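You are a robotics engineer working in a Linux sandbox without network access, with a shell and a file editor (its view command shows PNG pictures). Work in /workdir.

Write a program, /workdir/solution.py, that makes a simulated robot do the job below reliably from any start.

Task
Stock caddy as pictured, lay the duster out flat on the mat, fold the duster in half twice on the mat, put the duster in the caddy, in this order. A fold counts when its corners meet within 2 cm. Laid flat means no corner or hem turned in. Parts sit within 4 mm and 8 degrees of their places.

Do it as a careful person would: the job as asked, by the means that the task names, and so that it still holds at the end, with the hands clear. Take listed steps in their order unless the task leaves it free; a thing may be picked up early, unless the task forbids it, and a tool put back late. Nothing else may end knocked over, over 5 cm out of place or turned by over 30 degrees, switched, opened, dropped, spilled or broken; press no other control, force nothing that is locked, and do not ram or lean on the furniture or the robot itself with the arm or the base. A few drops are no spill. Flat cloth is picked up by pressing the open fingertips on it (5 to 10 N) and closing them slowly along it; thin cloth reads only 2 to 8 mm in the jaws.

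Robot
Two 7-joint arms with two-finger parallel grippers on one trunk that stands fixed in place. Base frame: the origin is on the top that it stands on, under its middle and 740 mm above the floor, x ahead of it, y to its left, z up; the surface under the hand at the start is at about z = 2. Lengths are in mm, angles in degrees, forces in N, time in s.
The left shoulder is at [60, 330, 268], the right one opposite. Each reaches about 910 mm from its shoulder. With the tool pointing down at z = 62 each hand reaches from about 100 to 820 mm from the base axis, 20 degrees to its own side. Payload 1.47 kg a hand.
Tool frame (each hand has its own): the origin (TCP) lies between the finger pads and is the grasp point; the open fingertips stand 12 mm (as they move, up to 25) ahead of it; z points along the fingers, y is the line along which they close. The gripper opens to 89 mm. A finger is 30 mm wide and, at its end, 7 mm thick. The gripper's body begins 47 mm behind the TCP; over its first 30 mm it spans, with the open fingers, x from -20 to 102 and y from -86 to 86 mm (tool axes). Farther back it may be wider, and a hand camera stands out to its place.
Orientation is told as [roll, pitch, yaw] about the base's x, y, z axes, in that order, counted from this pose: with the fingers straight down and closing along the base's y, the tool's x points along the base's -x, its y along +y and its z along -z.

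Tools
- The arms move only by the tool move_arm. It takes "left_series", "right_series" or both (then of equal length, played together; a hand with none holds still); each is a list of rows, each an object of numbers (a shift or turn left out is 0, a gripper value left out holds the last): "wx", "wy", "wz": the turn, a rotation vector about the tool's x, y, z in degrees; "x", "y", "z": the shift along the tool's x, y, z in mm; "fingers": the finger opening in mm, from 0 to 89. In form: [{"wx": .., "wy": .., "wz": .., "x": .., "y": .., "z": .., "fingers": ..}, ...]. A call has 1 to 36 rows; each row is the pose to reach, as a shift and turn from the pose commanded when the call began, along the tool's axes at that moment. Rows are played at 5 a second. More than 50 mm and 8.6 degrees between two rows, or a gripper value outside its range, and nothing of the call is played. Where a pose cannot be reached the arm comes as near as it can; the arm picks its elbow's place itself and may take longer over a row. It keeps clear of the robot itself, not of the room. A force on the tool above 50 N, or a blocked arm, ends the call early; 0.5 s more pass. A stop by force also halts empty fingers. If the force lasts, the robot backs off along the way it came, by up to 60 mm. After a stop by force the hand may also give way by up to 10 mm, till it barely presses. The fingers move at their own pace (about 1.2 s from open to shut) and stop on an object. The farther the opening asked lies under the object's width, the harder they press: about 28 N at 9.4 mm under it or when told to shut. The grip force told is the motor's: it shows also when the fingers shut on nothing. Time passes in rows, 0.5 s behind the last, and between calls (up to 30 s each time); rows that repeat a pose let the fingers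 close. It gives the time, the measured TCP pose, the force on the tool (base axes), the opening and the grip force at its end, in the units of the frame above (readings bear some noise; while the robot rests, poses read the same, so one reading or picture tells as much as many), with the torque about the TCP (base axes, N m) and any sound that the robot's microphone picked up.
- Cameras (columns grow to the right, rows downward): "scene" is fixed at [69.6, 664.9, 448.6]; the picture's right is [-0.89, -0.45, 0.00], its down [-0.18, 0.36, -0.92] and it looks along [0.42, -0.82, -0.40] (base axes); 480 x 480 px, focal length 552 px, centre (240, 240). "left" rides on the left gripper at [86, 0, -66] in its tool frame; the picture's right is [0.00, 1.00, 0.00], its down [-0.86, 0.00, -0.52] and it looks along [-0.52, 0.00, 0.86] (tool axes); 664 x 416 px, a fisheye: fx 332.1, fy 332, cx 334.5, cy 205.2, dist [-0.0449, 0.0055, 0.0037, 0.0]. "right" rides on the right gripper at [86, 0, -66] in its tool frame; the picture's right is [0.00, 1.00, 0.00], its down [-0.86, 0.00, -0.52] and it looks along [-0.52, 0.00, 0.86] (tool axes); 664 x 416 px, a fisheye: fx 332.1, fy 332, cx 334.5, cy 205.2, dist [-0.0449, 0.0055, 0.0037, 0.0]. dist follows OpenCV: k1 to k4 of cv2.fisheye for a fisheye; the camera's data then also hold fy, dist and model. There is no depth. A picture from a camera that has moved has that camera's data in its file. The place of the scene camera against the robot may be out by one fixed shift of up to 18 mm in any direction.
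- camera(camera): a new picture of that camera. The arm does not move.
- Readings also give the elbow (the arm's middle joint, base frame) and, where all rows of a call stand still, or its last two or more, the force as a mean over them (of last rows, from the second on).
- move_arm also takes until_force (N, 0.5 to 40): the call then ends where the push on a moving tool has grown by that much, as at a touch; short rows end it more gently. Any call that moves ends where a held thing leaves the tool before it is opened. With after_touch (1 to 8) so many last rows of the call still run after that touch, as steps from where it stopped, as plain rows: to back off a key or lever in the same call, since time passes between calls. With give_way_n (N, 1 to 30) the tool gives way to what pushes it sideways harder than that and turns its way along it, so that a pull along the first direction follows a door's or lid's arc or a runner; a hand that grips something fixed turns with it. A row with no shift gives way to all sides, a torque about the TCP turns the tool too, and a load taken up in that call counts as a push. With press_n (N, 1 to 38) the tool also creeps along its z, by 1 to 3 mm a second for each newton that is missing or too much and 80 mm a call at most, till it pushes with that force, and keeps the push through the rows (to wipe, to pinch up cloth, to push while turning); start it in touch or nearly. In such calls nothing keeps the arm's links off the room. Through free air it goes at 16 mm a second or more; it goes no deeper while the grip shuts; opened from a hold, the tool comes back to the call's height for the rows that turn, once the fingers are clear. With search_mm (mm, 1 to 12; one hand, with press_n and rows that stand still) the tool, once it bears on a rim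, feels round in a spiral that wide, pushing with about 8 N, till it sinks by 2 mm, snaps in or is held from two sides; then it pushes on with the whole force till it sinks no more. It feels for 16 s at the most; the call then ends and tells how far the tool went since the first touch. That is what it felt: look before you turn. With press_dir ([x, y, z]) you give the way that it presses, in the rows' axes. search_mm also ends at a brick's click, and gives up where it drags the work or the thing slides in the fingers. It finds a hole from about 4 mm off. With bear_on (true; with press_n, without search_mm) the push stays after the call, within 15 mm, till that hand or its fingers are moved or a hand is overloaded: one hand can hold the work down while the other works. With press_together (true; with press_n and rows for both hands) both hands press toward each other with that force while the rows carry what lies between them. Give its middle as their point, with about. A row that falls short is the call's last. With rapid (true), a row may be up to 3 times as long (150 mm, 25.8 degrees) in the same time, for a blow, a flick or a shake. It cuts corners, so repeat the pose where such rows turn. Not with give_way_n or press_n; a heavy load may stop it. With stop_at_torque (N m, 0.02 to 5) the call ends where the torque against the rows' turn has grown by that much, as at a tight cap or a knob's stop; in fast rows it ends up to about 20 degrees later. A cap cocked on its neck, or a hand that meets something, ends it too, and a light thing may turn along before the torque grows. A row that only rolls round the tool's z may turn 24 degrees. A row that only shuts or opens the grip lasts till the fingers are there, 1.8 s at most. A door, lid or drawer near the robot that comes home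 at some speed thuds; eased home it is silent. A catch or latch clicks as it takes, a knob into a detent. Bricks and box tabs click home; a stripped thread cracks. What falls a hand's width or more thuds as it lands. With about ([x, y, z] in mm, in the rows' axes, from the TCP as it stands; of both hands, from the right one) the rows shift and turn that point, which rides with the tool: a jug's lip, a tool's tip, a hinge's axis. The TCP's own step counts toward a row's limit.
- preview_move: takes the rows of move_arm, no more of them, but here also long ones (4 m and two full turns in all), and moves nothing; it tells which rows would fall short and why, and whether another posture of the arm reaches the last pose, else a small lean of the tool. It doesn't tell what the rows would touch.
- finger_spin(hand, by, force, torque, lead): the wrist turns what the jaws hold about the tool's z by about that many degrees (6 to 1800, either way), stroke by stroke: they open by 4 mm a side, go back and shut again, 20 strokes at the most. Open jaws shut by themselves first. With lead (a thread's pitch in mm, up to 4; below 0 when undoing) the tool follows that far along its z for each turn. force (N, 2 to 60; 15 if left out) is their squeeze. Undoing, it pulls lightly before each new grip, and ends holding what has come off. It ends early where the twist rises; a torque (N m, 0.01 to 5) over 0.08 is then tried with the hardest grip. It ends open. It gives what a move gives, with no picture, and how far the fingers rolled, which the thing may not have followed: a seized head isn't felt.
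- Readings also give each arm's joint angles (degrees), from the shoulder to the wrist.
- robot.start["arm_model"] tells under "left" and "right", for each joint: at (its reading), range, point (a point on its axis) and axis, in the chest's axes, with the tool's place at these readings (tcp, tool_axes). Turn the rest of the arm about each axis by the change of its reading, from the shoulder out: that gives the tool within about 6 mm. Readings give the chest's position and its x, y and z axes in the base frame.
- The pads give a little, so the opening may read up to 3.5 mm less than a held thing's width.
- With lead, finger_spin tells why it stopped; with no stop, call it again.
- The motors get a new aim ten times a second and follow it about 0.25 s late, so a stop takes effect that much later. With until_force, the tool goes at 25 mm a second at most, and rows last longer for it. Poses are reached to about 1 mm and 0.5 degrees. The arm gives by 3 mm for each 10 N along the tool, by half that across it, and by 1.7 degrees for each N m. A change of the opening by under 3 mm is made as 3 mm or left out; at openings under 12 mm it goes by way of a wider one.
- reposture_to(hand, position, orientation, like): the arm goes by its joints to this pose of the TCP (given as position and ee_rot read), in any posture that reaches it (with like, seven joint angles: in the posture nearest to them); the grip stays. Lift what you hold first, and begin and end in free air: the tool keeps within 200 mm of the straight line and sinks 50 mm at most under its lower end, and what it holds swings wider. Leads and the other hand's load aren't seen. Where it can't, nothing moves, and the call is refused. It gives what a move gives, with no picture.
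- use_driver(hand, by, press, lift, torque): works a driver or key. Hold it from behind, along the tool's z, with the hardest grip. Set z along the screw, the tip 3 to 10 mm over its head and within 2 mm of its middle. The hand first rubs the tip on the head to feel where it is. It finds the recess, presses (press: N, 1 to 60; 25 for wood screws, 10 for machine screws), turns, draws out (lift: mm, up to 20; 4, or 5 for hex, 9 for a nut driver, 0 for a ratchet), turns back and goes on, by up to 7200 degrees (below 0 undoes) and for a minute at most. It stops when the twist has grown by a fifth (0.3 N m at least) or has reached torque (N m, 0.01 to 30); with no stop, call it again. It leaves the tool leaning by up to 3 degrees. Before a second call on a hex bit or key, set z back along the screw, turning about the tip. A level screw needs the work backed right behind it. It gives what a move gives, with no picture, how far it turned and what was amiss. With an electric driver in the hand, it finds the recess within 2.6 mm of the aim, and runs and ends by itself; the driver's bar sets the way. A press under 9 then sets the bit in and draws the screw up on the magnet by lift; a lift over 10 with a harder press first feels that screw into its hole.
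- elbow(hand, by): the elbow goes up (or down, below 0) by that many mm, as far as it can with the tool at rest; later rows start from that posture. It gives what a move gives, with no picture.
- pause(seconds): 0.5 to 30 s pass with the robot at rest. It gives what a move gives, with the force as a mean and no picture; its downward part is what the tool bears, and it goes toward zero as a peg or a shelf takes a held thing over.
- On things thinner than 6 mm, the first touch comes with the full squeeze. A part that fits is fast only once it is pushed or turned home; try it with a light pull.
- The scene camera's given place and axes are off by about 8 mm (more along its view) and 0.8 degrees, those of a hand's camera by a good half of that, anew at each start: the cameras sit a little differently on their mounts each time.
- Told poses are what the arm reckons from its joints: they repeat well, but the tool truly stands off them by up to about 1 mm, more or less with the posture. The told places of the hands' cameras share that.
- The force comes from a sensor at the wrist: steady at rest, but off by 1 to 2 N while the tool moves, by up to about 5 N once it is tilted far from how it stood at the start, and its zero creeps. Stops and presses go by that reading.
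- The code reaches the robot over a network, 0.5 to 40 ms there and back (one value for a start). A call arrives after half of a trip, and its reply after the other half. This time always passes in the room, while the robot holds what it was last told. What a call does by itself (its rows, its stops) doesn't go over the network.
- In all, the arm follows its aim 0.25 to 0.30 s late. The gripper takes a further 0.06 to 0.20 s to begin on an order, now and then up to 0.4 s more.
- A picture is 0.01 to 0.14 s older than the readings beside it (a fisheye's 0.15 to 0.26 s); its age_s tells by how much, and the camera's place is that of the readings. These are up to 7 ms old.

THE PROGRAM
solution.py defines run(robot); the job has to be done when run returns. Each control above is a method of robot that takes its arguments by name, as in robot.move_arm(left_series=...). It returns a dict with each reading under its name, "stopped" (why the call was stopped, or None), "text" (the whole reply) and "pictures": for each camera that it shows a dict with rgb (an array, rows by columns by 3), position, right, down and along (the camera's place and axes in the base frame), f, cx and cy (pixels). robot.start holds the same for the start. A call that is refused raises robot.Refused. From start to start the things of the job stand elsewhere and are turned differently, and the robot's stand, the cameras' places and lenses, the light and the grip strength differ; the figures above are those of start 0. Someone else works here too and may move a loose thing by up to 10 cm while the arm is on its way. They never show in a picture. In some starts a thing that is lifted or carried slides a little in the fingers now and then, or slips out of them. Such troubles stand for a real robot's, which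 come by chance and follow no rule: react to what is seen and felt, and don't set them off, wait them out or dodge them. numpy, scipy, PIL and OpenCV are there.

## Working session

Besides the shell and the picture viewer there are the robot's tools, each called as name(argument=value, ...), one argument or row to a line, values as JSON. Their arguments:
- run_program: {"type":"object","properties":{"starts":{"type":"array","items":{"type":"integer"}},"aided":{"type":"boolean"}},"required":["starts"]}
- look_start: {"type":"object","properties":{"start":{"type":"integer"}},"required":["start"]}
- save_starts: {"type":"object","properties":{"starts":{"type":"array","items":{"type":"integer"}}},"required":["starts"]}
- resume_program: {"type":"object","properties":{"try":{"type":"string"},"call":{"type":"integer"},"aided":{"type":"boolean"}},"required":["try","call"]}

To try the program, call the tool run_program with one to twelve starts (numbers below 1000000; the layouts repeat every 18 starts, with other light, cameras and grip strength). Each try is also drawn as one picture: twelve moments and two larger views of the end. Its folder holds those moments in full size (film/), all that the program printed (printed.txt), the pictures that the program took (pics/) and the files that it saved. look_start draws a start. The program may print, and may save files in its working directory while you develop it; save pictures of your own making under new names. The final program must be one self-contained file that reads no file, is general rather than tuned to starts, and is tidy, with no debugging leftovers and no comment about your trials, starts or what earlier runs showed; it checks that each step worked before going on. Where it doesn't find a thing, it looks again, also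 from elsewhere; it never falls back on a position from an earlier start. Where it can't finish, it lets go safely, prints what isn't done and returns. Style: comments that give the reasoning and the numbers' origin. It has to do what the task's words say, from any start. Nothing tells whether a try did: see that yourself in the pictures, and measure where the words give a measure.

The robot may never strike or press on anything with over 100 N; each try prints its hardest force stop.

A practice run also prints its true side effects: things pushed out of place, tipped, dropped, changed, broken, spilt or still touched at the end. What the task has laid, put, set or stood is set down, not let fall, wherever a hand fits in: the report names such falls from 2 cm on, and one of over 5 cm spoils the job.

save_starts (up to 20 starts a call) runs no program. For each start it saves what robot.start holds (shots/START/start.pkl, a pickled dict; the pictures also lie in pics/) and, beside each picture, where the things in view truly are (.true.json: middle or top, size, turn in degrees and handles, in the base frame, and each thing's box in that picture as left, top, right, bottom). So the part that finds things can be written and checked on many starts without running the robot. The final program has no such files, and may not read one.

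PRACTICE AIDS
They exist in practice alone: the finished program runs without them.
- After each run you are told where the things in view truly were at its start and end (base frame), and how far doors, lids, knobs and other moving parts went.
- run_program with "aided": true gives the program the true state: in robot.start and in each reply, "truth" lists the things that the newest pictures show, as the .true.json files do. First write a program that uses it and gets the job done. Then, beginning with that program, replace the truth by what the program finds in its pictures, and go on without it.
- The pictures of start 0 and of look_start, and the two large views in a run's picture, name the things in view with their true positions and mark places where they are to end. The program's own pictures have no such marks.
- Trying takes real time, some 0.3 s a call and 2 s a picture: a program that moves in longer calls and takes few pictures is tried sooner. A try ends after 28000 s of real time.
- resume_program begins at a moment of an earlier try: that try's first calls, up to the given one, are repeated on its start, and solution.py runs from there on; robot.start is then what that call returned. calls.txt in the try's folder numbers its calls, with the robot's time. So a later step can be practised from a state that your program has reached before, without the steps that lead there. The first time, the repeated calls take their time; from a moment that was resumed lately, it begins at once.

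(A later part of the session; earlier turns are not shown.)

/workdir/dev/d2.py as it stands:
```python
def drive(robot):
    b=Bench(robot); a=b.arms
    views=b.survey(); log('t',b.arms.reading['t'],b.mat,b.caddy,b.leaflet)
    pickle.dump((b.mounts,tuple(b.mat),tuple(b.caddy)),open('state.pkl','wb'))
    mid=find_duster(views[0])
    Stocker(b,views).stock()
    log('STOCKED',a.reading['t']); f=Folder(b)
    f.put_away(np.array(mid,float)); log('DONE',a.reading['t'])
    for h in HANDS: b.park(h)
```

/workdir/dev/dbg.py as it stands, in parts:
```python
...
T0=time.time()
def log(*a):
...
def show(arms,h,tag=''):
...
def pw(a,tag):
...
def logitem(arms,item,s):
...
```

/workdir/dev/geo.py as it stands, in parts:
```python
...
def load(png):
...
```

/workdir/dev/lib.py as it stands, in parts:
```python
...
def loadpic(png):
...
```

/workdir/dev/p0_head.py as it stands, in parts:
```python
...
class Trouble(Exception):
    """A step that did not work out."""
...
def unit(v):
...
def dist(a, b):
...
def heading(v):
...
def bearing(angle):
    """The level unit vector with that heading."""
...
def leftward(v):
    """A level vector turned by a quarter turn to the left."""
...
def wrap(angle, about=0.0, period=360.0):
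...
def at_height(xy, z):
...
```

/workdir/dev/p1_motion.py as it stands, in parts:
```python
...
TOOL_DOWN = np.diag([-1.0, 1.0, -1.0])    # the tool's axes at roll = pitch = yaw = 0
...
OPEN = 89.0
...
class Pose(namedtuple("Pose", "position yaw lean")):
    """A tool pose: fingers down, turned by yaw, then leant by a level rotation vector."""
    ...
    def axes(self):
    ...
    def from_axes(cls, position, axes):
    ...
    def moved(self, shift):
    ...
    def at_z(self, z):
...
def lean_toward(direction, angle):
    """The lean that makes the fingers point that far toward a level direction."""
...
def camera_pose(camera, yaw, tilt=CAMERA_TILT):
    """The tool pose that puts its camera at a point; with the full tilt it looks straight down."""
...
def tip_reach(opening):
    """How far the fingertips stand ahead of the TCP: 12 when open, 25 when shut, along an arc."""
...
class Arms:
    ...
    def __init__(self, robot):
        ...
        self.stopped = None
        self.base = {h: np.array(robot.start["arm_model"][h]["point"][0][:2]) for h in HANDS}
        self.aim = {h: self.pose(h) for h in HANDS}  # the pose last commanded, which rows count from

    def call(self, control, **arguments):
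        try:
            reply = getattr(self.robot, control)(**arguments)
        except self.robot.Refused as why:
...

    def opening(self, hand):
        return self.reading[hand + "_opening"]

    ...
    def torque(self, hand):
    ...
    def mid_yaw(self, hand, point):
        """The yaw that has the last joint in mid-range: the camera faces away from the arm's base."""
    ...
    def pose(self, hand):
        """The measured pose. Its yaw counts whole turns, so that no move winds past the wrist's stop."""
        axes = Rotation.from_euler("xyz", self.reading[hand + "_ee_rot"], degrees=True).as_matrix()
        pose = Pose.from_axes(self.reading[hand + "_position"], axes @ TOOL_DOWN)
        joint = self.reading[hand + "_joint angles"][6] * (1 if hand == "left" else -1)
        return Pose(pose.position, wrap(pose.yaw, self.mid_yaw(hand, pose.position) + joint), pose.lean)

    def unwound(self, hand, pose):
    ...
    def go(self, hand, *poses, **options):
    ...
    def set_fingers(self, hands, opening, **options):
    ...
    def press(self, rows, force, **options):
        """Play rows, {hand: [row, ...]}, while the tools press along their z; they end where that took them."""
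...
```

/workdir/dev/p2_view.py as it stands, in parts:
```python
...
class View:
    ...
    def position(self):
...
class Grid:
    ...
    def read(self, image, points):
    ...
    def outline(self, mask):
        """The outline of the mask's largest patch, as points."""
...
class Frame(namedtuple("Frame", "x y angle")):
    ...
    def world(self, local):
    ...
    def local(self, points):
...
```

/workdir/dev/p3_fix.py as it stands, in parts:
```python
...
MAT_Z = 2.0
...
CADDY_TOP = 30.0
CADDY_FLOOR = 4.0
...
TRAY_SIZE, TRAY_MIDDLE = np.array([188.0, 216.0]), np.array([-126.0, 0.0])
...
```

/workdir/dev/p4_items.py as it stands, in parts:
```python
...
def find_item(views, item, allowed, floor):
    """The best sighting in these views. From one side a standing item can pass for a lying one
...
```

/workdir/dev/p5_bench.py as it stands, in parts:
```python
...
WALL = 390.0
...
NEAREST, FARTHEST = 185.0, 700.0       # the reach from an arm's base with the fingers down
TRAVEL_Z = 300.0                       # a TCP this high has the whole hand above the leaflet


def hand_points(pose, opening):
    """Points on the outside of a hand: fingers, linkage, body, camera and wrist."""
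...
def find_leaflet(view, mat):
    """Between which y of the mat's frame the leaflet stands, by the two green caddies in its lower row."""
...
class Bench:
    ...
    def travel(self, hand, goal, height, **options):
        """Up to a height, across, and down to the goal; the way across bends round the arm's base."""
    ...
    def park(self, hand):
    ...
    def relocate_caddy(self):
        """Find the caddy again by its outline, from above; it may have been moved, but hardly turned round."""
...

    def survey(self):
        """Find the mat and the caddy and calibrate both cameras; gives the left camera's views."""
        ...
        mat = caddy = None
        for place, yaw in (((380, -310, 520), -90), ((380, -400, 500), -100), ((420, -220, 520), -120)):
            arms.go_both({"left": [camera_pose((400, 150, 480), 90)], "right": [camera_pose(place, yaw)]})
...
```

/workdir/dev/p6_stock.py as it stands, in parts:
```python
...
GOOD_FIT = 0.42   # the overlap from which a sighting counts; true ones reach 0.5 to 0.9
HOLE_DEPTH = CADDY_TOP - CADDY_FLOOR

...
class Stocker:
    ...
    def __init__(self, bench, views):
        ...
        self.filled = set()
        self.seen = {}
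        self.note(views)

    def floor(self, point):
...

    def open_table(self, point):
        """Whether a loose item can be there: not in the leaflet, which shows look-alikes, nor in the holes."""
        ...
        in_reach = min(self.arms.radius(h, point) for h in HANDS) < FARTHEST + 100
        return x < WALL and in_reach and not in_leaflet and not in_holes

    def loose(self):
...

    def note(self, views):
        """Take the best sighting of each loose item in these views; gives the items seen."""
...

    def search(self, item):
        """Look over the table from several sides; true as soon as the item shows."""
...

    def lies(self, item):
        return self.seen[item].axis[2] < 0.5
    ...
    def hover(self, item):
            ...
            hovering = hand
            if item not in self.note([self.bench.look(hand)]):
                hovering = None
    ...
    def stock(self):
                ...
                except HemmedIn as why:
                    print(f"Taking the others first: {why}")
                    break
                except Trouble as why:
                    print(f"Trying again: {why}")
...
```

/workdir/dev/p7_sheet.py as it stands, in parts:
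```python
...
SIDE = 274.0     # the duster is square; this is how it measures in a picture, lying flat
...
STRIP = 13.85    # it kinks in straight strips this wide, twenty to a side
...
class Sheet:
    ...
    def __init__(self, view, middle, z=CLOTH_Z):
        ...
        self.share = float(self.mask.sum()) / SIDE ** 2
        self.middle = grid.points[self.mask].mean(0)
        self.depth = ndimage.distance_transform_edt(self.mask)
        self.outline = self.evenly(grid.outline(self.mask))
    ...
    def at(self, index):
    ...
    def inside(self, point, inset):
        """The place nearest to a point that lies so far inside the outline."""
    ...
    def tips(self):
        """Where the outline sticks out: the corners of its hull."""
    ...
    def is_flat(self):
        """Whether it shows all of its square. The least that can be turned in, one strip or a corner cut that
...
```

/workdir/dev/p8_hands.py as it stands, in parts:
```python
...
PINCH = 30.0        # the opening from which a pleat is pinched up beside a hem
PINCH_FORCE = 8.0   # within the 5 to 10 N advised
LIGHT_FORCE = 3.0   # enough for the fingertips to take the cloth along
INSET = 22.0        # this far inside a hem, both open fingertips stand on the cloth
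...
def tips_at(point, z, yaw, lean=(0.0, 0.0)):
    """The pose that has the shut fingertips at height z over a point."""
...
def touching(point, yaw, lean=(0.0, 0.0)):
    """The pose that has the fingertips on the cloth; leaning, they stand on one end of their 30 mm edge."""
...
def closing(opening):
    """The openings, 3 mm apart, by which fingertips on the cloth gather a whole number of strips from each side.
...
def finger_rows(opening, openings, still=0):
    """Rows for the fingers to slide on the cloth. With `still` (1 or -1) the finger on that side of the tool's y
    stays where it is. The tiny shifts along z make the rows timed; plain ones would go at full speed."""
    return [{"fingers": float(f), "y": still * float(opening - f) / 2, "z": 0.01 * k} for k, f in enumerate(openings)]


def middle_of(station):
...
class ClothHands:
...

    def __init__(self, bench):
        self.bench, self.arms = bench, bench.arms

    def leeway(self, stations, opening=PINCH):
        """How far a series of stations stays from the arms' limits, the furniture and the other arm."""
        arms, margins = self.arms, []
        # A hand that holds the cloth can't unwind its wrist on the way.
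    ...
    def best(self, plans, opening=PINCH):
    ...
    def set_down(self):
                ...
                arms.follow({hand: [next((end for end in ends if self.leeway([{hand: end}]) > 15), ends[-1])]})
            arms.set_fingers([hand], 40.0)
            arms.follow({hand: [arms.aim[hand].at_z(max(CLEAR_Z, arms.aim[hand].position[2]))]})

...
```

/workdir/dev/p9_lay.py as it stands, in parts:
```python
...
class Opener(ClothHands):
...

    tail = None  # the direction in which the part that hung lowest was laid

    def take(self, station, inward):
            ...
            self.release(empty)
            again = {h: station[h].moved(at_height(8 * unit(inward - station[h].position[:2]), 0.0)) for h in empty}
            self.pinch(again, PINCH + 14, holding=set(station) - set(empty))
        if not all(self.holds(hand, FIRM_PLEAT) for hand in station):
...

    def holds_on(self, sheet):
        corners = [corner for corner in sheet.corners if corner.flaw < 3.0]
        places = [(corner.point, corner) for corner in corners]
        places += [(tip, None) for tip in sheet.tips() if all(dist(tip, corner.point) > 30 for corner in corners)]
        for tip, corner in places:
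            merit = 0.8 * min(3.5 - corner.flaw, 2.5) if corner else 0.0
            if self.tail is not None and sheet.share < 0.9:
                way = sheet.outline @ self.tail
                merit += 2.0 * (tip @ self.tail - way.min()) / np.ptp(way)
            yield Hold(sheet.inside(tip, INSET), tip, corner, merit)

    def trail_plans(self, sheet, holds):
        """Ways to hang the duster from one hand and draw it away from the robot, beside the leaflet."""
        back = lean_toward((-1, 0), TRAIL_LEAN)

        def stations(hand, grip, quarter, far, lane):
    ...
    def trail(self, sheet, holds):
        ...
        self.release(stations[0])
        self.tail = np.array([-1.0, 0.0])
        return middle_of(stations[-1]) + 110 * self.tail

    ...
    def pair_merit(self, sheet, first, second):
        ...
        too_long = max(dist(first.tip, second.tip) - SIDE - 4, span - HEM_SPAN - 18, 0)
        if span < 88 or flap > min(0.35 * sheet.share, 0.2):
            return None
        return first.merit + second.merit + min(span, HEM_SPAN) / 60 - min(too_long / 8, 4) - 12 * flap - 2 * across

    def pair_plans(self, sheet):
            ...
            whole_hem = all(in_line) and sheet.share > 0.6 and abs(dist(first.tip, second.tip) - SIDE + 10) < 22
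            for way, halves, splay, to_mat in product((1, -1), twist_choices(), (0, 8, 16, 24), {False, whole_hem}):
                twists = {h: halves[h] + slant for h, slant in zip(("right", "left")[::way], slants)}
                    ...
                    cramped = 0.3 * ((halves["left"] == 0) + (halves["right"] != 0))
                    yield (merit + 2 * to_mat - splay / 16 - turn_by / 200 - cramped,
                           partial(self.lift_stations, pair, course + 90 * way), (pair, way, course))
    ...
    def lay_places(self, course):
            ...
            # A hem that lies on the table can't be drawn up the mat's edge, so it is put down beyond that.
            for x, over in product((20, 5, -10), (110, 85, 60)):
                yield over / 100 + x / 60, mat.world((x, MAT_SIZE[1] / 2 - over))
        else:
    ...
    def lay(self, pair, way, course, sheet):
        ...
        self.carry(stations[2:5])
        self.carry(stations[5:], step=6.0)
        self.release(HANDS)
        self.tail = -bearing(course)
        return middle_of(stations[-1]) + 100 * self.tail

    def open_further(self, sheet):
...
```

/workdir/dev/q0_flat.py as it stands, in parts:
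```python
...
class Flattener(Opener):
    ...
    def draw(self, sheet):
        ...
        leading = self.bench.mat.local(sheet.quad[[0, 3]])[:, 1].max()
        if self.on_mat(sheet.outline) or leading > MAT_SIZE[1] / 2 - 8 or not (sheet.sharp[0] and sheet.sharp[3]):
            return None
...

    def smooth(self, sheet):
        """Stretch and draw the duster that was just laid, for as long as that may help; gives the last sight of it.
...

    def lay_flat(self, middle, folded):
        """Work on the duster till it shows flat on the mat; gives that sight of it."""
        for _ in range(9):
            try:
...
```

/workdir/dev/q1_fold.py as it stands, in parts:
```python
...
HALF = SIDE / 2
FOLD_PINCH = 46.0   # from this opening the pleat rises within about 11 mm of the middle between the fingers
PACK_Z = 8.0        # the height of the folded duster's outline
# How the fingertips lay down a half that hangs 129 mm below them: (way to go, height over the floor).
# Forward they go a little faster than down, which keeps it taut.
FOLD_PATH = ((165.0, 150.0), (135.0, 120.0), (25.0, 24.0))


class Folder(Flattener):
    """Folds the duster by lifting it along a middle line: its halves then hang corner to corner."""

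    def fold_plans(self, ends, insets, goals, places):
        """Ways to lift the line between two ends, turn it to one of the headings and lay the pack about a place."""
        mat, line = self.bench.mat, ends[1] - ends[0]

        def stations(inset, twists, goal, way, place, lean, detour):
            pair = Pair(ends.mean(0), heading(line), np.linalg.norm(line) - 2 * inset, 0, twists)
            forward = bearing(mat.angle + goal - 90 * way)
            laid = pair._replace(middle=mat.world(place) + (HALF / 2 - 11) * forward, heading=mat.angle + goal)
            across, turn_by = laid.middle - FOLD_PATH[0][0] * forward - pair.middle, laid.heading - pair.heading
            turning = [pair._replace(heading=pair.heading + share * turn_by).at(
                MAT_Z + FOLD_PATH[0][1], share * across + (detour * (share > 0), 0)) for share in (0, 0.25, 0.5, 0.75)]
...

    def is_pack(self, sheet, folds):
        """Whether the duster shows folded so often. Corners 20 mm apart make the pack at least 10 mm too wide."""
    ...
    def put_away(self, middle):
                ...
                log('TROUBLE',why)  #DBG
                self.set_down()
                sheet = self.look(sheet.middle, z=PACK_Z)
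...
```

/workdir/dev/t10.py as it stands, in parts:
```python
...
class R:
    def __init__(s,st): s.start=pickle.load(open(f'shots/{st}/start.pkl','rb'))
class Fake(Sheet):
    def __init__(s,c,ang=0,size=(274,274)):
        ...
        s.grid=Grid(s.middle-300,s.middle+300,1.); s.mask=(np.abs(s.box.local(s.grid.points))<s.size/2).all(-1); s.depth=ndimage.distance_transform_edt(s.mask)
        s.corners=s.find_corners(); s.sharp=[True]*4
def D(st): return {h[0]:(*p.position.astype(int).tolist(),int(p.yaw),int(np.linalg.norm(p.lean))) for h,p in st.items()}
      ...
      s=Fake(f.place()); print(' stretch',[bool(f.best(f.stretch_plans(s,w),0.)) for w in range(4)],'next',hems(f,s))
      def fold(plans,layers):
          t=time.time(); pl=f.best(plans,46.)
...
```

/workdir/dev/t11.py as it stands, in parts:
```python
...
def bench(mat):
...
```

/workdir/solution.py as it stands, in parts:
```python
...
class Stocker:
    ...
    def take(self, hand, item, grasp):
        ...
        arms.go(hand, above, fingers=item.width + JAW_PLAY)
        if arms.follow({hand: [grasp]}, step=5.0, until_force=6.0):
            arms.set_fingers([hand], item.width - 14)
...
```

```bash
cd /workdir/dev && python3 - <<'EOF'
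def sub(fn, old, new, count=1):
    s=open(fn).read()
    assert old in s, (fn, old[:60])
    open(fn,'w').write(s.replace(old,new,count))
def between(fn,a,b,new):
    s=open(fn).read(); i=s.index(a); j=s.index(b,i) if b else len(s)
    open(fn,'w').write(s[:i]+new+s[j:])

sub('p8_hands.py','''    """Rows for the fingers to slide on the cloth. With `still` (1 or -1) the finger on that side of the tool's y
    stays where it is. The tiny shifts along z make the rows timed; plain ones would go at full speed."""
    return [{"fingers": float(f), "y": still * float(opening - f) / 2, "z": 0.01 * k} for k, f in enumerate(openings)]
''','''    """Rows that slide the fingers over the cloth; `still` is the side of the tool's y whose finger stays put.

    The tool follows fingertips that draw back as they open. The tiny shifts make the rows timed; plain ones
    would move the fingers at full speed.
    """
    return [{"fingers": float(f), "y": still * float(opening - f) / 2,
             "z": max(tip_reach(opening) - tip_reach(f), 0.0) + 0.01 * k} for k, f in enumerate(openings)]
''')
sub('p8_hands.py','''            arms.set_fingers([hand], 40.0)
''','''            arms.set_fingers([hand], max(arms.opening(hand) // 1, 40.0))
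''')
sub('p8_hands.py','''PINCH_FORCE = 8.0   # within the 5 to 10 N advised
''','''WIDE_PINCH = 41.0   # from this one, three strips wide, the two strips nearest to the middle rise
PINCH_FORCE = 8.0   # within the 5 to 10 N advised
PIN_FORCE = 5.0     # one fingertip holds the cloth down with this while the other moves
''')

# ---- p9
sub('p9_lay.py','''    tail = None  # the direction in which the part that hung lowest was laid
''','''    def __init__(self, bench):
        super().__init__(bench)
        self.tail = None         # the direction in which the part that hung lowest was laid
        self.sound_head = False  # whether the hem opposite is known to have nothing turned in
        self.chance = np.random.default_rng(0)  # breaks ties, so that a hold that fails isn't tried for ever
''')
sub('p9_lay.py','moved(at_height(8 * unit(inward','moved(at_height(4 * unit(inward')
sub('p9_lay.py','self.pinch(again, PINCH + 14, holding','self.pinch(again, WIDE_PINCH, holding')
between('p9_lay.py','    def holds_on(self, sheet):','    def trail_plans','''    def holds_on(self, sheet):
        corners = [corner for corner in sheet.corners if corner.flaw < 3.0]
        places = [(corner.point, corner) for corner in corners]
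        places += [(tip, None) for tip in sheet.tips() if all(dist(tip, corner.point) > 30 for corner in corners)]
        for tip, corner in places:
            merit = 0.3 * self.chance.random()
            if corner:
                # A blunt corner of the open duster is turned in, and a pinch there would keep it so.
                merit += max(0.8 * min(3.5 - corner.flaw, 2.5) - 1.2 * (corner.blunt > 9 and sheet.share > 0.8), 0)
            if self.tail is not None:
                way = sheet.outline @ self.tail
                merit += 2.0 * sheet.hidden * (tip @ self.tail - way.min()) / np.ptp(way)
            yield Hold(sheet.inside(tip, INSET), tip, corner, merit)

''')
sub('p7_sheet.py','''        self.middle = grid.points[self.mask].mean(0)
''','''        self.hidden = float(np.interp(self.share, (0.9, 0.97), (1, 0)))  # how likely more than a tip is out of sight
        self.middle = grid.points[self.mask].mean(0)
''')
sub('p9_lay.py','''        if span < 88 or flap > min(0.35 * sheet.share, 0.2):
            return None
        return first.merit + second.merit + min(span, HEM_SPAN) / 60 - min(too_long / 8, 4) - 12 * flap - 2 * across
''','''        # Where most of the cloth shows, a short hem has an end turned in.
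        too_short = max(SIDE - 10 - dist(first.tip, second.tip), 0) * (sheet.share > 0.75)
        if span < 88 or flap > min(0.35 * sheet.share, 0.2):
            return None
        return (first.merit + second.merit + min(span, HEM_SPAN) / 60 - min(too_long / 8 + too_short / 10, 4)
                - 12 * flap - 2 * across)
''')
sub('p9_lay.py','''            for way, halves, splay, to_mat in product''','''            # A hem known to be sound outweighs the tail's: the mat's edge will turn out what is tucked in there.
            sound = self.sound_head and self.tail is not None and leftward(unit(line)) @ self.tail > 0.7
            promise = 2 + (5.5 * sheet.hidden + 0.5) * (sound and sheet.share > 0.75)
            for way, halves, splay, to_mat in product''')
sub('p9_lay.py','merit + 2 * to_mat - splay','merit + promise * to_mat - splay')
sub('p9_lay.py','''product((20, 5, -10), (110, 85, 60)):
                yield over / 100 + x / 60,''','''product((20, 5, -10), (110, 85, 60, 160, 210)):
                yield x / 60 - abs(over - 110) / 100,''')
sub('p9_lay.py','''        self.carry(stations[5:], step=6.0)
''','''        self.carry(stations[5:], step=6.0)
        # Two single pleats read under 3.4 mm, and between them a hem that is all there comes taut at its length.
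        self.sound_head = (course != TO_MAT and abs(span - HEM_SPAN) < 20
                           and max(map(self.arms.opening, HANDS)) < 3.4)
''')
sub('p9_lay.py','''        self.tail = np.array([-1.0, 0.0])
''','''        self.tail, self.sound_head = np.array([-1.0, 0.0]), False
''')

# ---- q0
sub('q0_flat.py',''' - 8 or not (sheet.sharp[0] and sheet.sharp[3]):''',''' - 8:''')
between('q0_flat.py','    def smooth(self, sheet):','    def lay_flat','''    def iron_plans(self, sheet, k):
        """Ways to stand the shut fingertips on a corner's diagonal, just inside a flap of three strips."""
        outward = bearing(sheet.box.angle - 45 + 90 * k)
        tip = next((corner.point for corner in sheet.corners if dist(corner.point, sheet.quad[k]) < 40),
                   sheet.box.world(np.sign(sheet.box.local(sheet.quad[k])) * sheet.size / 2))
        for hand, side, inset in product(HANDS, (1, -1), (68, 80, 56)):
            # With this lean the inner finger bears the push and the outer one skims the cloth.
            start = touching(tip - inset * outward, heading(outward) - 90 * side, lean_toward(outward, 2.0))
            start = self.arms.unwound(hand, start)
            end = start.moved(at_height(OPEN / 2 * outward, tip_reach(OPEN) - tip_reach(0)))
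            merit = -abs(inset - 68) / 12 - abs(start.yaw - self.arms.aim[hand].yaw) / 300
            yield merit, [{hand: end}, {hand: start}].copy, (hand, start, side)

    def iron(self, sheet, corners):
        """Hold the cloth down with one finger and sweep the other out over each corner, which turns out a flap
        that lies on top. Gives where the duster lies, or None if the hands have room at none of them."""
        plans = [plan for k in corners if (plan := self.best(self.iron_plans(sheet, k), OPEN))]
        log('IRON',corners,[(h[0],p.position[:2].astype(int).tolist(),int(p.yaw)) for h,p,_ in plans])  #DBG
        for hand, start, side in plans:
            self.approach({hand: start}, 0.0, ())
            self.arms.press({hand: finger_rows(0.0, [0, 0, *np.linspace(12, OPEN, 14), OPEN], -side)}, PIN_FORCE)
            show(self.arms,hand,'  ironed')  #DBG
            self.rise([hand])
        return sheet.middle if plans else None

    def remedies(self, sheet, head):
        """What may help the duster as it shows, best first: (name, how often it is worth trying, step).

        Stretching takes out ridges, which cost up to a quarter of its area, but nothing that is turned in.
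        """
        if head is not None and sheet.share > 0.75:
            yield "head", 1, partial(self.stretch, sheet, head)
        turned_in = [k for k in range(4) if (sheet.blunt[k] > 20 or not sheet.sharp[k]) and sheet.blunt[k] < 65]
        if sheet.share > 0.8:
            yield "iron", 1, partial(self.iron, sheet, turned_in)
        if sheet.share > 0.88:
            yield "draw", 3, partial(self.draw, sheet)
        if sheet.share > 0.85 and self.on_mat(sheet.middle):
            # Where a whole strip is turned in, the rectangle is short instead of the corner blunt.
            lack = sheet.blunt + np.maximum(SIDE - sheet.size, 0).sum()
            doubtful = partial(self.iron, sheet, [k for k in range(4) if k in turned_in or lack[k] > 22])
            if turned_in:
                yield "iron", 2, doubtful
            if all(sheet.sharp):
                # A hem is drawn taut itself, and less firmly the two that it pulls along.
                short = np.maximum(SIDE - 8 - sheet.hems, 0)
                hems = sorted(range(4), key=lambda k: -short[k] - 0.7 * (short[k - 1] + short[k - 3]))
                for hem in hems:
                    yield hem, 1, partial(self.stretch, sheet, hem)
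                yield "iron", 3, doubtful
                yield "shortest", 1, partial(self.stretch, sheet, hems[0])

    def smooth(self, sheet):
        """Work on the duster that was just laid for as long as that may help; gives the last sight of it."""
        tried = Counter()
        head = None if self.tail is None else round(heading(-self.tail) / 90) % 4
        while not (sheet.is_flat() and self.on_mat(sheet.outline)):
            for name, most, step in self.remedies(sheet, head):
                if tried[name] < most and (middle := step()) is not None:
                    tried[name] += 1
                    break
            else:
                break
            sheet = self.look(middle)
        return sheet

''')
sub('q0_flat.py','for _ in range(9):','for _ in range(14):')

# ---- q1
between('q1_fold.py','FOLD_PINCH = 46.0','class Folder','''PACK_Z = 8.0        # the height of the folded duster's outline
SPINE_PINCH = 44.0  # the opening that takes the pack's spine and its first two strips
SPINE_GAP = 9.0     # the outer finger comes down this far outside the spine


def pleat_height(opening):
    return opening // (2 * STRIP) * STRIP


def lay_path(pleat):
    """How the fingertips lay down a half that hangs from such a pleat: (way to go, height over the floor).

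    Forward they go a little faster than down, which keeps it taut.
    """
    hang = HALF - pleat
    return (hang + 42, hang + 27), (hang + 12, hang - 3), (25.0, 24.0), (0.0, 9.0)


''')
between('q1_fold.py','    def fold_plans','    def is_pack','''    def fold_plans(self, ends, insets, goals, places, opening):
        """Ways to lift the line between two ends, turn it to one of the headings and lay the pack about a place."""
        mat, line, pleat = self.bench.mat, ends[1] - ends[0], pleat_height(opening)
        path = lay_path(pleat)

        def stations(inset, twists, goal, way, place, lean, detour):
            pair = Pair(ends.mean(0), heading(line), np.linalg.norm(line) - 2 * inset, 0, twists)
            forward = bearing(mat.angle + goal - 90 * way)
            laid = pair._replace(middle=mat.world(place) + (HALF / 2 - pleat + 3) * forward, heading=mat.angle + goal)
            across, turn_by = laid.middle - path[0][0] * forward - pair.middle, laid.heading - pair.heading
            turning = [pair._replace(heading=pair.heading + share * turn_by).at(
                MAT_Z + path[0][1], share * across + (detour * (share > 0), 0)) for share in (0, 0.25, 0.5, 0.75)]
            return [pair.touching(), *turning, *(
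                laid.at(MAT_Z + z, -to_go * forward, lean_toward(-forward, lean)) for to_go, z in path)]

        for inset, twists, goal, way, place, lean, detour in product(insets, twist_choices(), goals, (1, -1), places,
                                                                     (TRAIL_LEAN, 10, 0), (0, 35)):
            plan = partial(stations, inset, twists, goal, way, place, lean, detour)
            yield lean / 20 - insets.index(inset) / 2 - dist(place, places[0]) / 100 - detour / 200, plan, plan

    def fold(self, opening, readings, *choices):
        """Pinch up a middle line from this opening, if the jaws then read one clean pleat, and lay it down again.

        Gives the sight of the result.
        """
        plan = self.best(self.fold_plans(*choices, opening), min(opening, 50.0))
        if not plan:
            raise Trouble("there is no room to fold the duster")
        stations = plan()
        log('FOLD',plan.args,opening,[{h[0]:(p.position.astype(int).tolist(),int(p.yaw)) for h,p in st.items()} for st in (stations[0],stations[-1])])  #DBG
        self.pinch(stations[0], opening)
        if not all(readings[0] < self.arms.opening(hand) < readings[1] for hand in HANDS):
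            self.release(HANDS, opening)
            raise Trouble("the middle line could not be pinched up")
        self.carry(stations[1:-3], step=18.0)
        self.arms.call("pause", seconds=3.0)
        pw(self.arms,'hung3')  #DBG
        self.carry(stations[-3:], step=18.0)
        self.arms.set_fingers(HANDS, 22.0)
        self.rise(HANDS)
        self.tail = unit(middle_of(stations[-4]) - middle_of(stations[-1]))
        return self.look(middle_of(stations[-1]) + HALF / 2 * self.tail, 330.0, PACK_Z)

    def fold_once(self, sheet):
        """Fold the near half and the far one together. The pack is laid down a quarter turn round, because only
        side by side can the hands stand as close together as the second fold needs."""
        ends = (sheet.quad[[0, 1]] + sheet.quad[[3, 2]]) / 2
        return self.fold(WIDE_PINCH, (1.4, 3.6), ends, (18, 30, 42), (0, 180), list(product((10, 24, -4), (80, 98))))

    def fold_again(self, sheet):
        ends = sheet.box.world(np.outer((-0.5, 0.5), (0, sheet.size[1])))
        opening = WIDE_PINCH + 2 * STRIP * variant(self.arms, 2)  #DBG
        return self.fold(opening, (1.4, 16.0), ends, (15, 11, 7), (90,), list(product((40, 0, 80), (50, 80))))

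    def stow_plans(self, sheet, spine):
        """Ways to take the pack by its spine, which faces that way, and draw it down into the tray."""
        tray, along = self.bench.caddy.world(TRAY_MIDDLE), leftward(spine)
        near_middle = sheet.outline[np.abs((sheet.outline - sheet.middle) @ along) < 15]
        reach = ((near_middle - sheet.middle) @ spine).max() + SPINE_GAP - SPINE_PINCH / 2
        (far, high), *path = lay_path(2 * STRIP)

        def stations(side, quarter, lean, x, ahead):
            # With this lean the inner finger bears the push and the outer one reaches below the pack's top.
            grip = touching(sheet.middle + reach * spine, heading(spine) - 90 * side, lean_toward(-spine, 2.0))
            grip = self.arms.unwound("right", grip)
            forward = bearing(wrap(self.bench.caddy.angle + 90, heading(spine) + quarter, 180.0))
            yaw = grip.yaw + wrap(heading(forward) - heading(spine))
            end, back = tray + (x, 0) + (HALF / 2 - 2 * STRIP + ahead) * forward, lean_toward(-forward, lean)
            # On the way it hangs above the tallest item; its lower edge comes down inside the rim.
            lift = grip.moved(at_height(-60 * spine, 130.0))
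            return [{"right": pose} for pose in (grip, lift, lift.at_z(290.0), tips_at(tray, 265.0, yaw), *(
                tips_at(end - to_go * forward, CADDY_FLOOR + z, yaw, back)
                for to_go, z in ((path[0][0] + 5, high + CADDY_TOP), *path)))]

        for side, quarter, lean, x, ahead in product((1, -1), (-90, 90), (15, 0, 25), (0, -8, 8), (0, 10, 20)):
            plan = partial(stations, side, quarter, lean, x, ahead)
            yield -abs(lean - 15) / 60 - abs(x) / 40 - ahead / 60, plan, (plan, side)

    def take_spine(self, grip, side):
        """One finger pins all four layers, so that they can't shift; the other pushes the spine up against it."""
        self.approach(grip, SPINE_PINCH, ())
        z0=self.arms.aim['right'].position[2]-tip_reach(SPINE_PINCH)  #DBG
        rows = finger_rows(SPINE_PINCH, [*[SPINE_PINCH] * 4, *closing(SPINE_PINCH)], -side)
        self.arms.press({"right": rows}, PIN_FORCE)
        show(self.arms,'right','  spine tips from %.1f to %.1f T %s'%(z0,self.arms.aim['right'].position[2]-tip_reach(16),self.arms.torque('right')))  #DBG
        self.shut(grip)
        self.bench.look("right")  #DBG
        if not self.holds("right", 3.0):
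            raise Trouble("the fingers missed the pack's spine")

    def leave_spine(self, side):
        """Open the outer finger alone, which draws the spine out flat."""
        rows = finger_rows(0.0, [0, 0, 0, *np.linspace(14, SPINE_PINCH, 6), SPINE_PINCH], -side)
        self.arms.press({"right": rows}, LIGHT_FORCE)
        pw(self.arms,'released')  #DBG
        self.rise(["right"])

    def stow(self, sheet):
        """Take the folded duster by its spine and lay it in the caddy's tray; gives the sight of it there."""
        arms = self.arms
        self.bench.park("left")
        sheet = rehearse(self, sheet)  #DBG
        self.bench.relocate_caddy()
        spine = bearing(wrap(sheet.box.angle, heading(-self.tail), 90.0))
        plan, side = self.best(self.stow_plans(sheet, spine), SPINE_PINCH) or (None, 0)
        if not plan:
            raise Trouble("there is no room to lay the duster in the caddy")
        stations = plan()
        log('STOW',plan.args,[{h[0]:(p.position.astype(int).tolist(),int(p.yaw),p.lean.round()) for h,p in st.items()} for st in (stations[0],stations[3],stations[-1])])  #DBG
        self.take_spine(stations[0], side)
        self.carry(stations[1:3], step=18.0)
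        pw(arms,'lifted')  #DBG
        self.carry(stations[3:5], step=22.0)
        arms.call("pause", seconds=2.5)
        pw(arms,'hung')  #DBG
        self.carry(stations[5:], step=15.0)
        pw(arms,'down')  #DBG
        self.leave_spine(side)
        arms.go("right", arms.aim["right"].at_z(190.0))
        return self.look(self.bench.caddy.world(TRAY_MIDDLE), 330.0, PACK_Z + 4)

''')

# ---- p6
between('p6_stock.py','    def note(self, views):','    def search','''    def note(self, views, wanted=None):
        """Take the best sighting of each loose item in these views; gives the items seen.

        A poor fit is enough to confirm a place. To give a place up takes a fit nearly as good as the one that
        it rests on, unless the item was wanted there.
        """
        fresh = {}
        for item in self.loose():
            seen, known = find_item(views, item, partial(self.open_table, item), self.floor), self.seen.get(item)
            logitem(self.arms,item,seen)  #DBG
            if known and seen.score > POOR_FIT and dist(seen.foot, known.foot) < 10:
                fresh[item] = seen._replace(score=max(seen.score, known.score))
            elif seen.score > max(GOOD_FIT, known.score - 0.2 if known and item != wanted else 0):
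                fresh[item] = seen
        self.seen.update(fresh)
        return fresh

''')
sub('p6_stock.py','''HOLE_DEPTH =''','''POOR_FIT = 0.28   # in a dark picture they fall to a third
HOLE_DEPTH =''')
sub('p6_stock.py','''        self.seen = {}
''','''        self.seen = {}
        self.doubted = {}  # places to disregard, by item
''')
sub('p6_stock.py','def open_table(self, point):','def open_table(self, item, point):')
sub('p6_stock.py','''        return x < WALL and in_reach and not in_leaflet and not in_holes
''','''        doubted = item in self.doubted and dist(point[:2], self.doubted[item][:2]) < 60
        return x < WALL and in_reach and not in_leaflet and not in_holes and not doubted
''')
sub('p6_stock.py','if item not in self.note([self.bench.look(hand)]):','if item not in self.note([self.bench.look(hand)], item):')
sub('p6_stock.py','''                    print(f"Taking the others first: {why}")
                    break
''','''                    if not self.shows_elsewhere(item):
                        print(f"Taking the others first: {why}")
                        break
''')
sub('p6_stock.py','''    def lies(self, item):''','''    def shows_elsewhere(self, item):
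        """What no hand can get at may be a look-alike; true if a search finds the item in another place."""
        known = self.seen[item]
        self.doubted[item] = known.foot
        found = self.search(item)
        del self.doubted[item]
        self.seen.setdefault(item, known)
        return found

    def lies(self, item):''')
sub('p5_bench.py','''    def survey(self):''','''    def relocate_leaflet(self):
        self.park("left")
        self.travel("right", camera_pose(*OVERVIEWS[0]), TRAVEL_Z, fingers=OPEN)
        self.leaflet = find_leaflet(self.look("right"), self.mat)

    def survey(self):''')
sub('p5_bench.py','in (((380, -310, 520), -90), ((380, -400, 500), -100), ((420, -220, 520), -120)):'.replace('in (((','in ((('),'in OVERVIEWS:')
sub('p5_bench.py','''TRAVEL_Z = 300.0                       # a TCP this high has the whole hand above the leaflet
''','''TRAVEL_Z = 300.0                       # a TCP this high has the whole hand above the leaflet
# Places and yaws from which the right camera sees the whole of its side of the table.
OVERVIEWS = (((380, -310, 520), -90), ((380, -400, 500), -100), ((420, -220, 520), -120))
''')
EOF
grep -n "OVERVIEWS" p5_bench.py; cat t5.py | head -20
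```

```text
13:OVERVIEWS = (((380, -310, 520), -90), ((380, -400, 500), -100), ((420, -220, 520), -120))
140:        self.travel("right", camera_pose(*OVERVIEWS[0]), TRAVEL_Z, fingers=OPEN)
148:        for place, yaw in OVERVIEWS:
import sys; sys.path.insert(0,'dev')
from lib import *
import pickle
def mounts_of(png):
    st=png.split('/')[1].split('start')[1]
    fs=[png.split('/pics')[0]+'/state.pkl']+sorted(glob.glob(f'runs/*_start{st}/state.pkl'))[::-1]
    fs=[f for f in fs if os.path.exists(f)]
    return pickle.load(open(fs[0],'rb'))[0] if fs else MOUNTS
def draw(png,half=230,z=3):
    v=View(loadpic(png),mounts_of(png)['left' if 'left' in png else 'right'])
    m=find_duster(v); s=Sheet(v,m,z)
    g=Grid(m-half,m+half,1.0)
    im=u8(g.draw(v,v.rgb,z)).copy()
    rel=None
    P=lambda p:tuple(int(x) for x in g.cells(p)[::-1])
    for c in s.corners:
        cv2.circle(im,P(c.point),4,(255,0,0),1); cv2.putText(im,'%.1f/%d'%(c.flaw,c.blunt),P(c.point+[0,6]),0,.45,(0,0,0),1)
    cv2.putText(im,png[5:].replace('/pics','').replace('_start','s')[:-4]+' %.2f %s (%d,%d)'%(s.share,'FLAT' if s.is_flat() else s.whole,*m),(3,14),0,.45,(0,0,0),1)
    return im,rel,s,P
if __name__=='__main__':
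```

```bash
cd /workdir/dev && python3 - <<'EOF'
def sub(fn, old, new, count=1):
    s=open(fn).read()
    assert old in s, (fn, old[:60])
    open(fn,'w').write(s.replace(old,new,count))
sub('q1_fold.py','''            return [{"right": pose} for pose in (grip, lift, lift.at_z(290.0), tips_at(tray, 265.0, yaw), *(
                tips_at(end - to_go * forward, CADDY_FLOOR + z, yaw, back)
                for to_go, z in ((path[0][0] + 5, high + CADDY_TOP), *path)))]
''','''            return [{"right": pose} for pose in (grip, lift, lift.at_z(290.0), tips_at(tray, 265.0, yaw), *(
                tips_at(end - to_go * forward, CADDY_FLOOR + z, yaw, back * (to_go > 0))
                for to_go, z in ((path[0][0] + 5, high + CADDY_TOP), *path)))]
''')
sub('q1_fold.py','(0, -8, 8), (0, 10, 20)):','(0, -8, 8), (6, 0, 16)):')
sub('q1_fold.py','- ahead / 60, plan','- abs(ahead - 6) / 60, plan')
sub('q1_fold.py','(far, high), *path','(_, high), *path')
sub('q1_fold.py','*np.linspace(14, SPINE_PINCH, 6), SPINE_PINCH]','*np.linspace(14, 38, 5), 38]')
sub('p1_motion.py','''    def call(self, control, **arguments):
''','''    def call(self, control, **arguments):
        if time.time()-T0>CAP: raise TimeUp  #DBG
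''')
open('dbg.py','a').write('''CAP=4000
class TimeUp(BaseException): pass
def run(robot):
    import traceback
    try: drive(robot)
    except TimeUp: log('TIMEUP')
    except Exception: log('CRASH',traceback.format_exc()[-900:])
def variant(a,n): return int(abs(sum(a.robot.start['left_position'])+sum(a.robot.start['right_position']))*10+.5)%n
def rehearse(f,sheet):
    a=f.arms; spine=bearing(wrap(sheet.box.angle,heading(-f.tail),90.))
    plan,side=f.best(f.stow_plans(sheet,spine),SPINE_PINCH) or (None,0)
    if not plan: return sheet
    grip=plan()[0]['right']; end=sheet.middle+(HALF/2-2*STRIP)*spine
    st=[{'right':p} for p in (grip,plan()[1]['right'],*(tips_at(end-g*spine,MAT_Z+z,grip.yaw,lean_toward(-spine,15*(g>0))) for g,z in lay_path(2*STRIP)))]
    if f.leeway(st)<0: log('no rehearsal'); return sheet
    log('REHEARSE',side); f.take_spine(st[0],side); f.carry(st[1:3],step=18.); a.call('pause',seconds=2.5); pw(a,'hung')
    f.carry(st[3:],step=15.); pw(a,'down'); f.leave_spine(side)
    s=f.look(sheet.middle,330.,PACK_Z); f.is_pack(s,2); f.bench.park('left'); return s
''')
sub('d2.py','''log('STOCKED',a.reading['t']); f=Folder(b)''','''b.relocate_leaflet(); log('STOCKED',a.reading['t'],b.leaflet); f=Folder(b)''')
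EOF
cat > mock.py <<'EOF'
# a stand-in robot that goes where it is told; catches slips in the code
import sys; sys.path.insert(0,'dev')
from t5 import *
import lib, time, collections
import solution as S
S.log=lambda *a: print('   ',*[str(x)[:150] for x in a]) if 'v' in sys.argv else None
class Mock:
    class Refused(Exception): pass
    def __init__(s,st):
        s.start=pickle.load(open(f'shots/{st}/start.pkl','rb')); s.r={k:v for k,v in s.start.items() if k not in('arm_model','truth')}; s.r['stopped']=None; s.n=collections.Counter(); s.arms=None; s.thick=2.2
    def put(s,h,p,ax):
        s.r[h+'_position']=list(p); s.r[h+'_ee_rot']=list(Rotation.from_matrix(ax@TOOL_DOWN).as_euler('xyz',degrees=True))
        q=list(s.r[h+'_joint angles']); pose=Pose.from_axes(p,ax); side=1 if h=='left' else -1
        q[6]=side*wrap(pose.yaw-s.arms.mid_yaw(h,pose.position)); q[2]=q[4]=0; s.r[h+'_joint angles']=q
    def move_arm(s,**k):
        for h in HANDS:
            rows=k.get(h+'_series')
            if not rows: continue
            assert 1<=len(rows)<=36; import json; json.dumps(rows)
            prev=np.zeros(3); pr=np.eye(3)
            for r in rows:
                d=np.array([r.get(c,0) for c in 'xyz']); R=turn([r.get(c,0) for c in ('wx','wy','wz')])
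                assert dist(d,prev)<=50 and np.degrees(Rotation.from_matrix(pr.T@R).magnitude())<=8.6,(h,d,prev); prev,pr=d,R
                if 'fingers' in r: assert 0<=r['fingers']<=89; s.r[h+'_opening']=max(r['fingers'],s.thick)
            a=s.arms.aim[h]; p=a.position+a.axes@d
            if 'until_force' in k and p[2]<28: p[2]=28
            s.put(h,p,a.axes@R)
        s.r['t']+=.5+.2*len(rows or k['left_series']); return dict(s.r)
    def pause(s,seconds): s.r['t']+=seconds; return dict(s.r)
    def reposture_to(s,**k): return dict(s.r)
    def camera(s,camera): return s.start
def sheet_of(png,z=3):
    v=S.View(loadpic(png),mounts_of(png)['left' if 'left' in png else 'right']); return S.Sheet(v,S.find_duster(v),z)
def bench(run):
    st=int(run.split('start')[1]); r=Mock(st%18); b=S.Bench(r); r.arms=b.arms
    m,mat,caddy=pickle.load(open(f'runs/{run}/state.pkl','rb')); b.mat=S.Frame(*mat); b.caddy=S.Frame(*caddy); b.leaflet=(-240,212); b.relocate_caddy=lambda:None
    for h in HANDS: r.put(h,b.parking(h).position,b.parking(h).axes); b.arms.aim[h]=b.parking(h)
    return b
if __name__=='__main__':
    import subprocess
    run=sys.argv[1]; b=bench(run); f=S.Folder(b)
    pics=subprocess.run(['python3','dev/looks.py',run,'0','9999'],capture_output=True,text=True).stdout.split()
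    sheets=[sheet_of(p) for p in pics]; print([round(s.share,2) for s in sheets])
    for i,s in enumerate(sheets):
        f.look=lambda *a:s
        def attempt(name,fn):
            t=time.time(); t0=b.arms.reading['t']
            try: r=fn(); r='none' if r is None else 'ok'
            except S.Trouble as why: r=str(why)
            print(i,round(s.share,2),name,r,'%.1fs cpu %.0f sim'%(time.time()-t,b.arms.reading['t']-t0))
        if s.share>.75:
            for name,most,step in f.remedies(s,0): attempt(name,step)
        if s.is_flat() and f.on_mat(s.outline): attempt('fold1',lambda:f.fold_once(s))
        elif f.is_pack(s,1): attempt('fold2',lambda:f.fold_again(s))
        elif f.is_pack(s,2) and f.on_mat(s.outline): b.arms.robot.thick=4; attempt('stow',lambda:f.stow(s)); b.arms.robot.thick=2.2
        else: attempt('open',lambda:f.open_further(s))
    attempt('set_down',f.set_down)
EOF
cat lib.py | head -20; cat looks.py; sh mk.sh dev/d2.py && cd /workdir && python3 dev/mock.py 059_start1 2>&1 | tail -50
```

```text
import glob,json,sys,os
_d=os.path.dirname(os.path.abspath(__file__))
for _f in sorted(glob.glob(_d+'/[pq][0-9]_*.py')): exec(compile(open(_f).read(),_f,'exec'))
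def loadpic(png):
    c=json.load(open(png[:-4]+'.json')); c['rgb']=cv2.imread(png)[:,:,::-1].copy()
    for k in('position','right','down','along'): c[k]=np.array(c[k],float)
    return c
def u8(im): return (np.clip(im,0,1)*255).astype(np.uint8)
def save(name,ims,nc=2):
    H=max(i.shape[0] for i in ims); W=max(i.shape[1] for i in ims)
    M=np.zeros((H*-(-len(ims)//nc),W*nc,3),np.uint8)
    for k,i in enumerate(ims): M[k//nc*H:k//nc*H+i.shape[0],k%nc*W:k%nc*W+i.shape[1]]=i
    cv2.imwrite(name,M[:,:,::-1])
np.set_printoptions(precision=2,suppress=True,linewidth=200)
def log(*a): print(*a)
MOUNTS={'left':np.array([4.2,-1.46,1.71,-.18,.27,.17]),'right':np.array([7.41,3.21,3.9,-.55,-.43,.15])}
def topdown(png,c,half=220,cell=0.8,z=3,mount=None):
    v=View(loadpic(png),MOUNTS['left' if 'left' in png else 'right'] if mount is None else mount)
    g=Grid(np.array(c[:2])-half,np.array(c[:2])+half,cell)
    return u8(g.draw(v,v.rgb,z)).copy(),g,v
# picture file of the LOOK at given times: looks.py run t1 t2 ...
import sys,re,glob
run=sys.argv[1]; C=[float(l.split()[1]) for l in open(f'runs/{run}/calls.txt') if 'camera' in l]
P=sorted(glob.glob(f'runs/{run}/pics/*.png'),key=lambda p:int(p.split('/')[-1].split('_')[0]))[-len(C):]
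print(*[P[min(range(len(C)),key=lambda k:abs(C[k]-float(t)))] for t in sys.argv[2:]])
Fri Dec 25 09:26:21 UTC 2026
[0.26, 0.25]
0 0.26 open ok 0.1s cpu 24 sim
1 0.25 open ok 0.9s cpu 31 sim
1 0.25 set_down none 0.0s cpu 3 sim
```

```bash
cd /workdir && python3 - <<'EOF'
s=open('dev/mock.py').read()
s=s.replace("""run,'0','9999'],""","""run,*re.findall(r'LOOK [\\d.]+ t (\\d+)',open(f'runs/{run}/log.txt',errors='ignore').read())[:int(os.environ.get('N',14))]],""").replace('import subprocess','import subprocess,re')
open('dev/mock.py','w').write(s)
EOF
python3 dev/mock.py 059_start1 2>&1 | tail -50;  python3 dev/mock.py 059_start9 2>&1 | tail -50
```

```text
[0.26, 0.33, 0.3, 0.9, 0.96, 0.87, 0.96, 0.96, 0.98, 0.51, 0.26, 0.25]
0 0.26 open ok 0.1s cpu 24 sim
1 0.33 open ok 0.6s cpu 38 sim
2 0.3 open ok 0.4s cpu 38 sim
3 0.9 head none 0.1s cpu 0 sim
3 0.9 iron ok 0.0s cpu 16 sim
3 0.9 draw none 0.0s cpu 0 sim
3 0.9 open there is no room to lay the duster down 4.6s cpu 29 sim
4 0.96 head ok 0.2s cpu 21 sim
4 0.96 iron none 0.0s cpu 0 sim
4 0.96 draw none 0.0s cpu 0 sim
4 0.96 open there is no room to lay the duster down 0.9s cpu 26 sim
5 0.87 head ok 0.0s cpu 17 sim
5 0.87 iron none 0.0s cpu 0 sim
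5 0.87 open there is no room to lay the duster down 0.7s cpu 33 sim
6 0.96 head ok 0.1s cpu 18 sim
6 0.96 iron ok 0.0s cpu 14 sim
6 0.96 draw ok 0.1s cpu 18 sim
6 0.96 open there is no room to lay the duster down 1.0s cpu 29 sim
7 0.96 head ok 0.0s cpu 17 sim
7 0.96 iron none 0.0s cpu 0 sim
7 0.96 draw none 0.0s cpu 0 sim
7 0.96 0 ok 0.0s cpu 13 sim
7 0.96 1 ok 0.0s cpu 22 sim
7 0.96 3 none 0.1s cpu 0 sim
7 0.96 2 ok 0.1s cpu 23 sim
7 0.96 iron none 0.0s cpu 0 sim
7 0.96 shortest ok 0.0s cpu 23 sim
7 0.96 open there is no room to lay the duster down 0.8s cpu 28 sim
8 0.98 head ok 0.0s cpu 17 sim
8 0.98 iron none 0.0s cpu 0 sim
8 0.98 draw none 0.0s cpu 0 sim
8 0.98 2 ok 0.1s cpu 15 sim
8 0.98 1 ok 0.0s cpu 22 sim
8 0.98 3 none 0.1s cpu 0 sim
8 0.98 0 ok 0.0s cpu 22 sim
8 0.98 iron none 0.0s cpu 0 sim
8 0.98 shortest ok 0.1s cpu 15 sim
8 0.98 fold1 ok 2.2s cpu 39 sim
9 0.51 fold2 ok 4.0s cpu 38 sim
10 0.26 stow ok 0.2s cpu 61 sim
11 0.25 open ok 1.1s cpu 29 sim
11 0.25 set_down none 0.0s cpu 3 sim
8 0.94 draw ok 0.1s cpu 10 sim
8 0.94 iron ok 0.0s cpu 11 sim
8 0.94 0 ok 0.1s cpu 21 sim
8 0.94 1 none 0.1s cpu 0 sim
8 0.94 3 none 0.1s cpu 0 sim
8 0.94 2 none 0.1s cpu 0 sim
8 0.94 iron ok 0.0s cpu 20 sim
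8 0.94 shortest ok 0.1s cpu 21 sim
8 0.94 open there is no room to lay the duster down 0.7s cpu 25 sim
9 0.94 head ok 0.1s cpu 20 sim
9 0.94 iron ok 0.0s cpu 14 sim
9 0.94 draw ok 0.1s cpu 14 sim
9 0.94 iron ok 0.0s cpu 16 sim
9 0.94 0 ok 0.1s cpu 16 sim
9 0.94 1 none 0.1s cpu 0 sim
9 0.94 3 none 0.1s cpu 0 sim
9 0.94 2 none 0.1s cpu 0 sim
9 0.94 iron ok 0.0s cpu 14 sim
9 0.94 shortest ok 0.1s cpu 16 sim
9 0.94 open there is no room to lay the duster down 0.8s cpu 31 sim
10 0.94 head ok 0.0s cpu 16 sim
10 0.94 iron ok 0.0s cpu 16 sim
10 0.94 draw none 0.0s cpu 0 sim
10 0.94 iron ok 0.0s cpu 11 sim
10 0.94 0 ok 0.0s cpu 17 sim
10 0.94 1 none 0.0s cpu 0 sim
10 0.94 3 none 0.1s cpu 0 sim
10 0.94 2 none 0.1s cpu 0 sim
10 0.94 iron ok 0.0s cpu 16 sim
10 0.94 shortest ok 0.0s cpu 17 sim
10 0.94 open there is no room to lay the duster down 0.7s cpu 26 sim
11 0.95 head ok 0.1s cpu 20 sim
11 0.95 iron ok 0.0s cpu 14 sim
11 0.95 draw none 0.0s cpu 0 sim
11 0.95 iron ok 0.0s cpu 11 sim
11 0.95 0 ok 0.1s cpu 16 sim
11 0.95 1 none 0.0s cpu 0 sim
11 0.95 3 none 0.1s cpu 0 sim
11 0.95 2 none 0.1s cpu 0 sim
11 0.95 iron ok 0.0s cpu 14 sim
11 0.95 shortest ok 0.0s cpu 16 sim
11 0.95 open there is no room to lay the duster down 0.7s cpu 30 sim
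12 0.87 head ok 0.1s cpu 20 sim
12 0.87 iron ok 0.0s cpu 21 sim
12 0.87 open there is no room to lay the duster down 0.6s cpu 30 sim
13 0.95 head none 0.1s cpu 0 sim
13 0.95 iron none 0.0s cpu 0 sim
13 0.95 draw none 0.0s cpu 0 sim
13 0.95 open there is no room to lay the duster down 0.6s cpu 29 sim
13 0.95 set_down none 0.0s cpu 12 sim
```

```bash
cd /workdir && python3 - <<'EOF'
s=open('dev/t10.py').read()
s=s.replace("s.sharp=[True]*4","s.sharp=[True]*4; s.hidden=0; s.blunt=np.zeros(4)")
i=s.index("      def fold(plans,layers):")
s=s[:i]+'''      print(' iron',[(pl:=f.best(f.iron_plans(s,k),OPEN)) and pl[0][0] for k in range(4)])
      def fold(opening,readings,*choices):
          t=time.time(); pl=f.best(f.fold_plans(*choices,opening),min(opening,50))
          if not pl: print(' fold',opening,None); return None
          st=pl(); print(' fold',opening,pl.args,D(st[0]),D(st[-1]),'%.0f %.0f %.1fs'%(f.leeway(st,min(opening,50)),f.leeway(st[:1],opening),time.time()-t)); return pl.args
      f.fold=fold
      A1=f.fold_once(s)
      if not A1: continue
      for V in (0,1):
        variant=lambda a,n:V
        A=f.fold_again(Fake(b.mat.world(A1[4]),0,(274,137)))
      if not A: continue
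      pl=f.best(f.stow_plans(Fake(b.mat.world(A[4]),0,(137,137)),bearing(A[2]-90*A[3])),44.); pl=pl and pl[0]; print(' stow',pl and (pl.args,D(pl()[0]),D(pl()[4]),D(pl()[-1]),'%.0f'%f.leeway(pl(),44.)))
'''
open('dev/t10.py','w').write(s)
EOF
python3 dev/t10.py fold | cut -c1-260
```

```text
MAT (347, -150)
 stretch [True, True, True, False] next {'f': (1, -90, 16), 'l': (1, 0, 0), 'n': None, 'r': None}
 iron ['r', 'r', 'l', None]
 fold 41.0 (18, {'left': 0.0, 'right': 0.0}, 180, 1, (-4, 80), 20.0, 0) {'l': (353, -25, 28, 90, 0), 'r': (353, -263, 28, 90, 0)} {'l': (224, -3, 34, 180, 19), 'r': (462, -3, 34, 180, 19)} 9 14 6.1sTraceback (most recent call last):
  File "/workdir/dev/t10.py", line 55, in <module>
    A=f.fold_again(Fake(b.mat.world(A1[4]),0,(274,137)))
  File "/workdir/dev/q1_fold.py", line 78, in fold_again
    opening = WIDE_PINCH + 2 * STRIP * variant(self.arms, 2)  #DBG
                                       ^^^^^^^
NameError: name 'variant' is not defined
```

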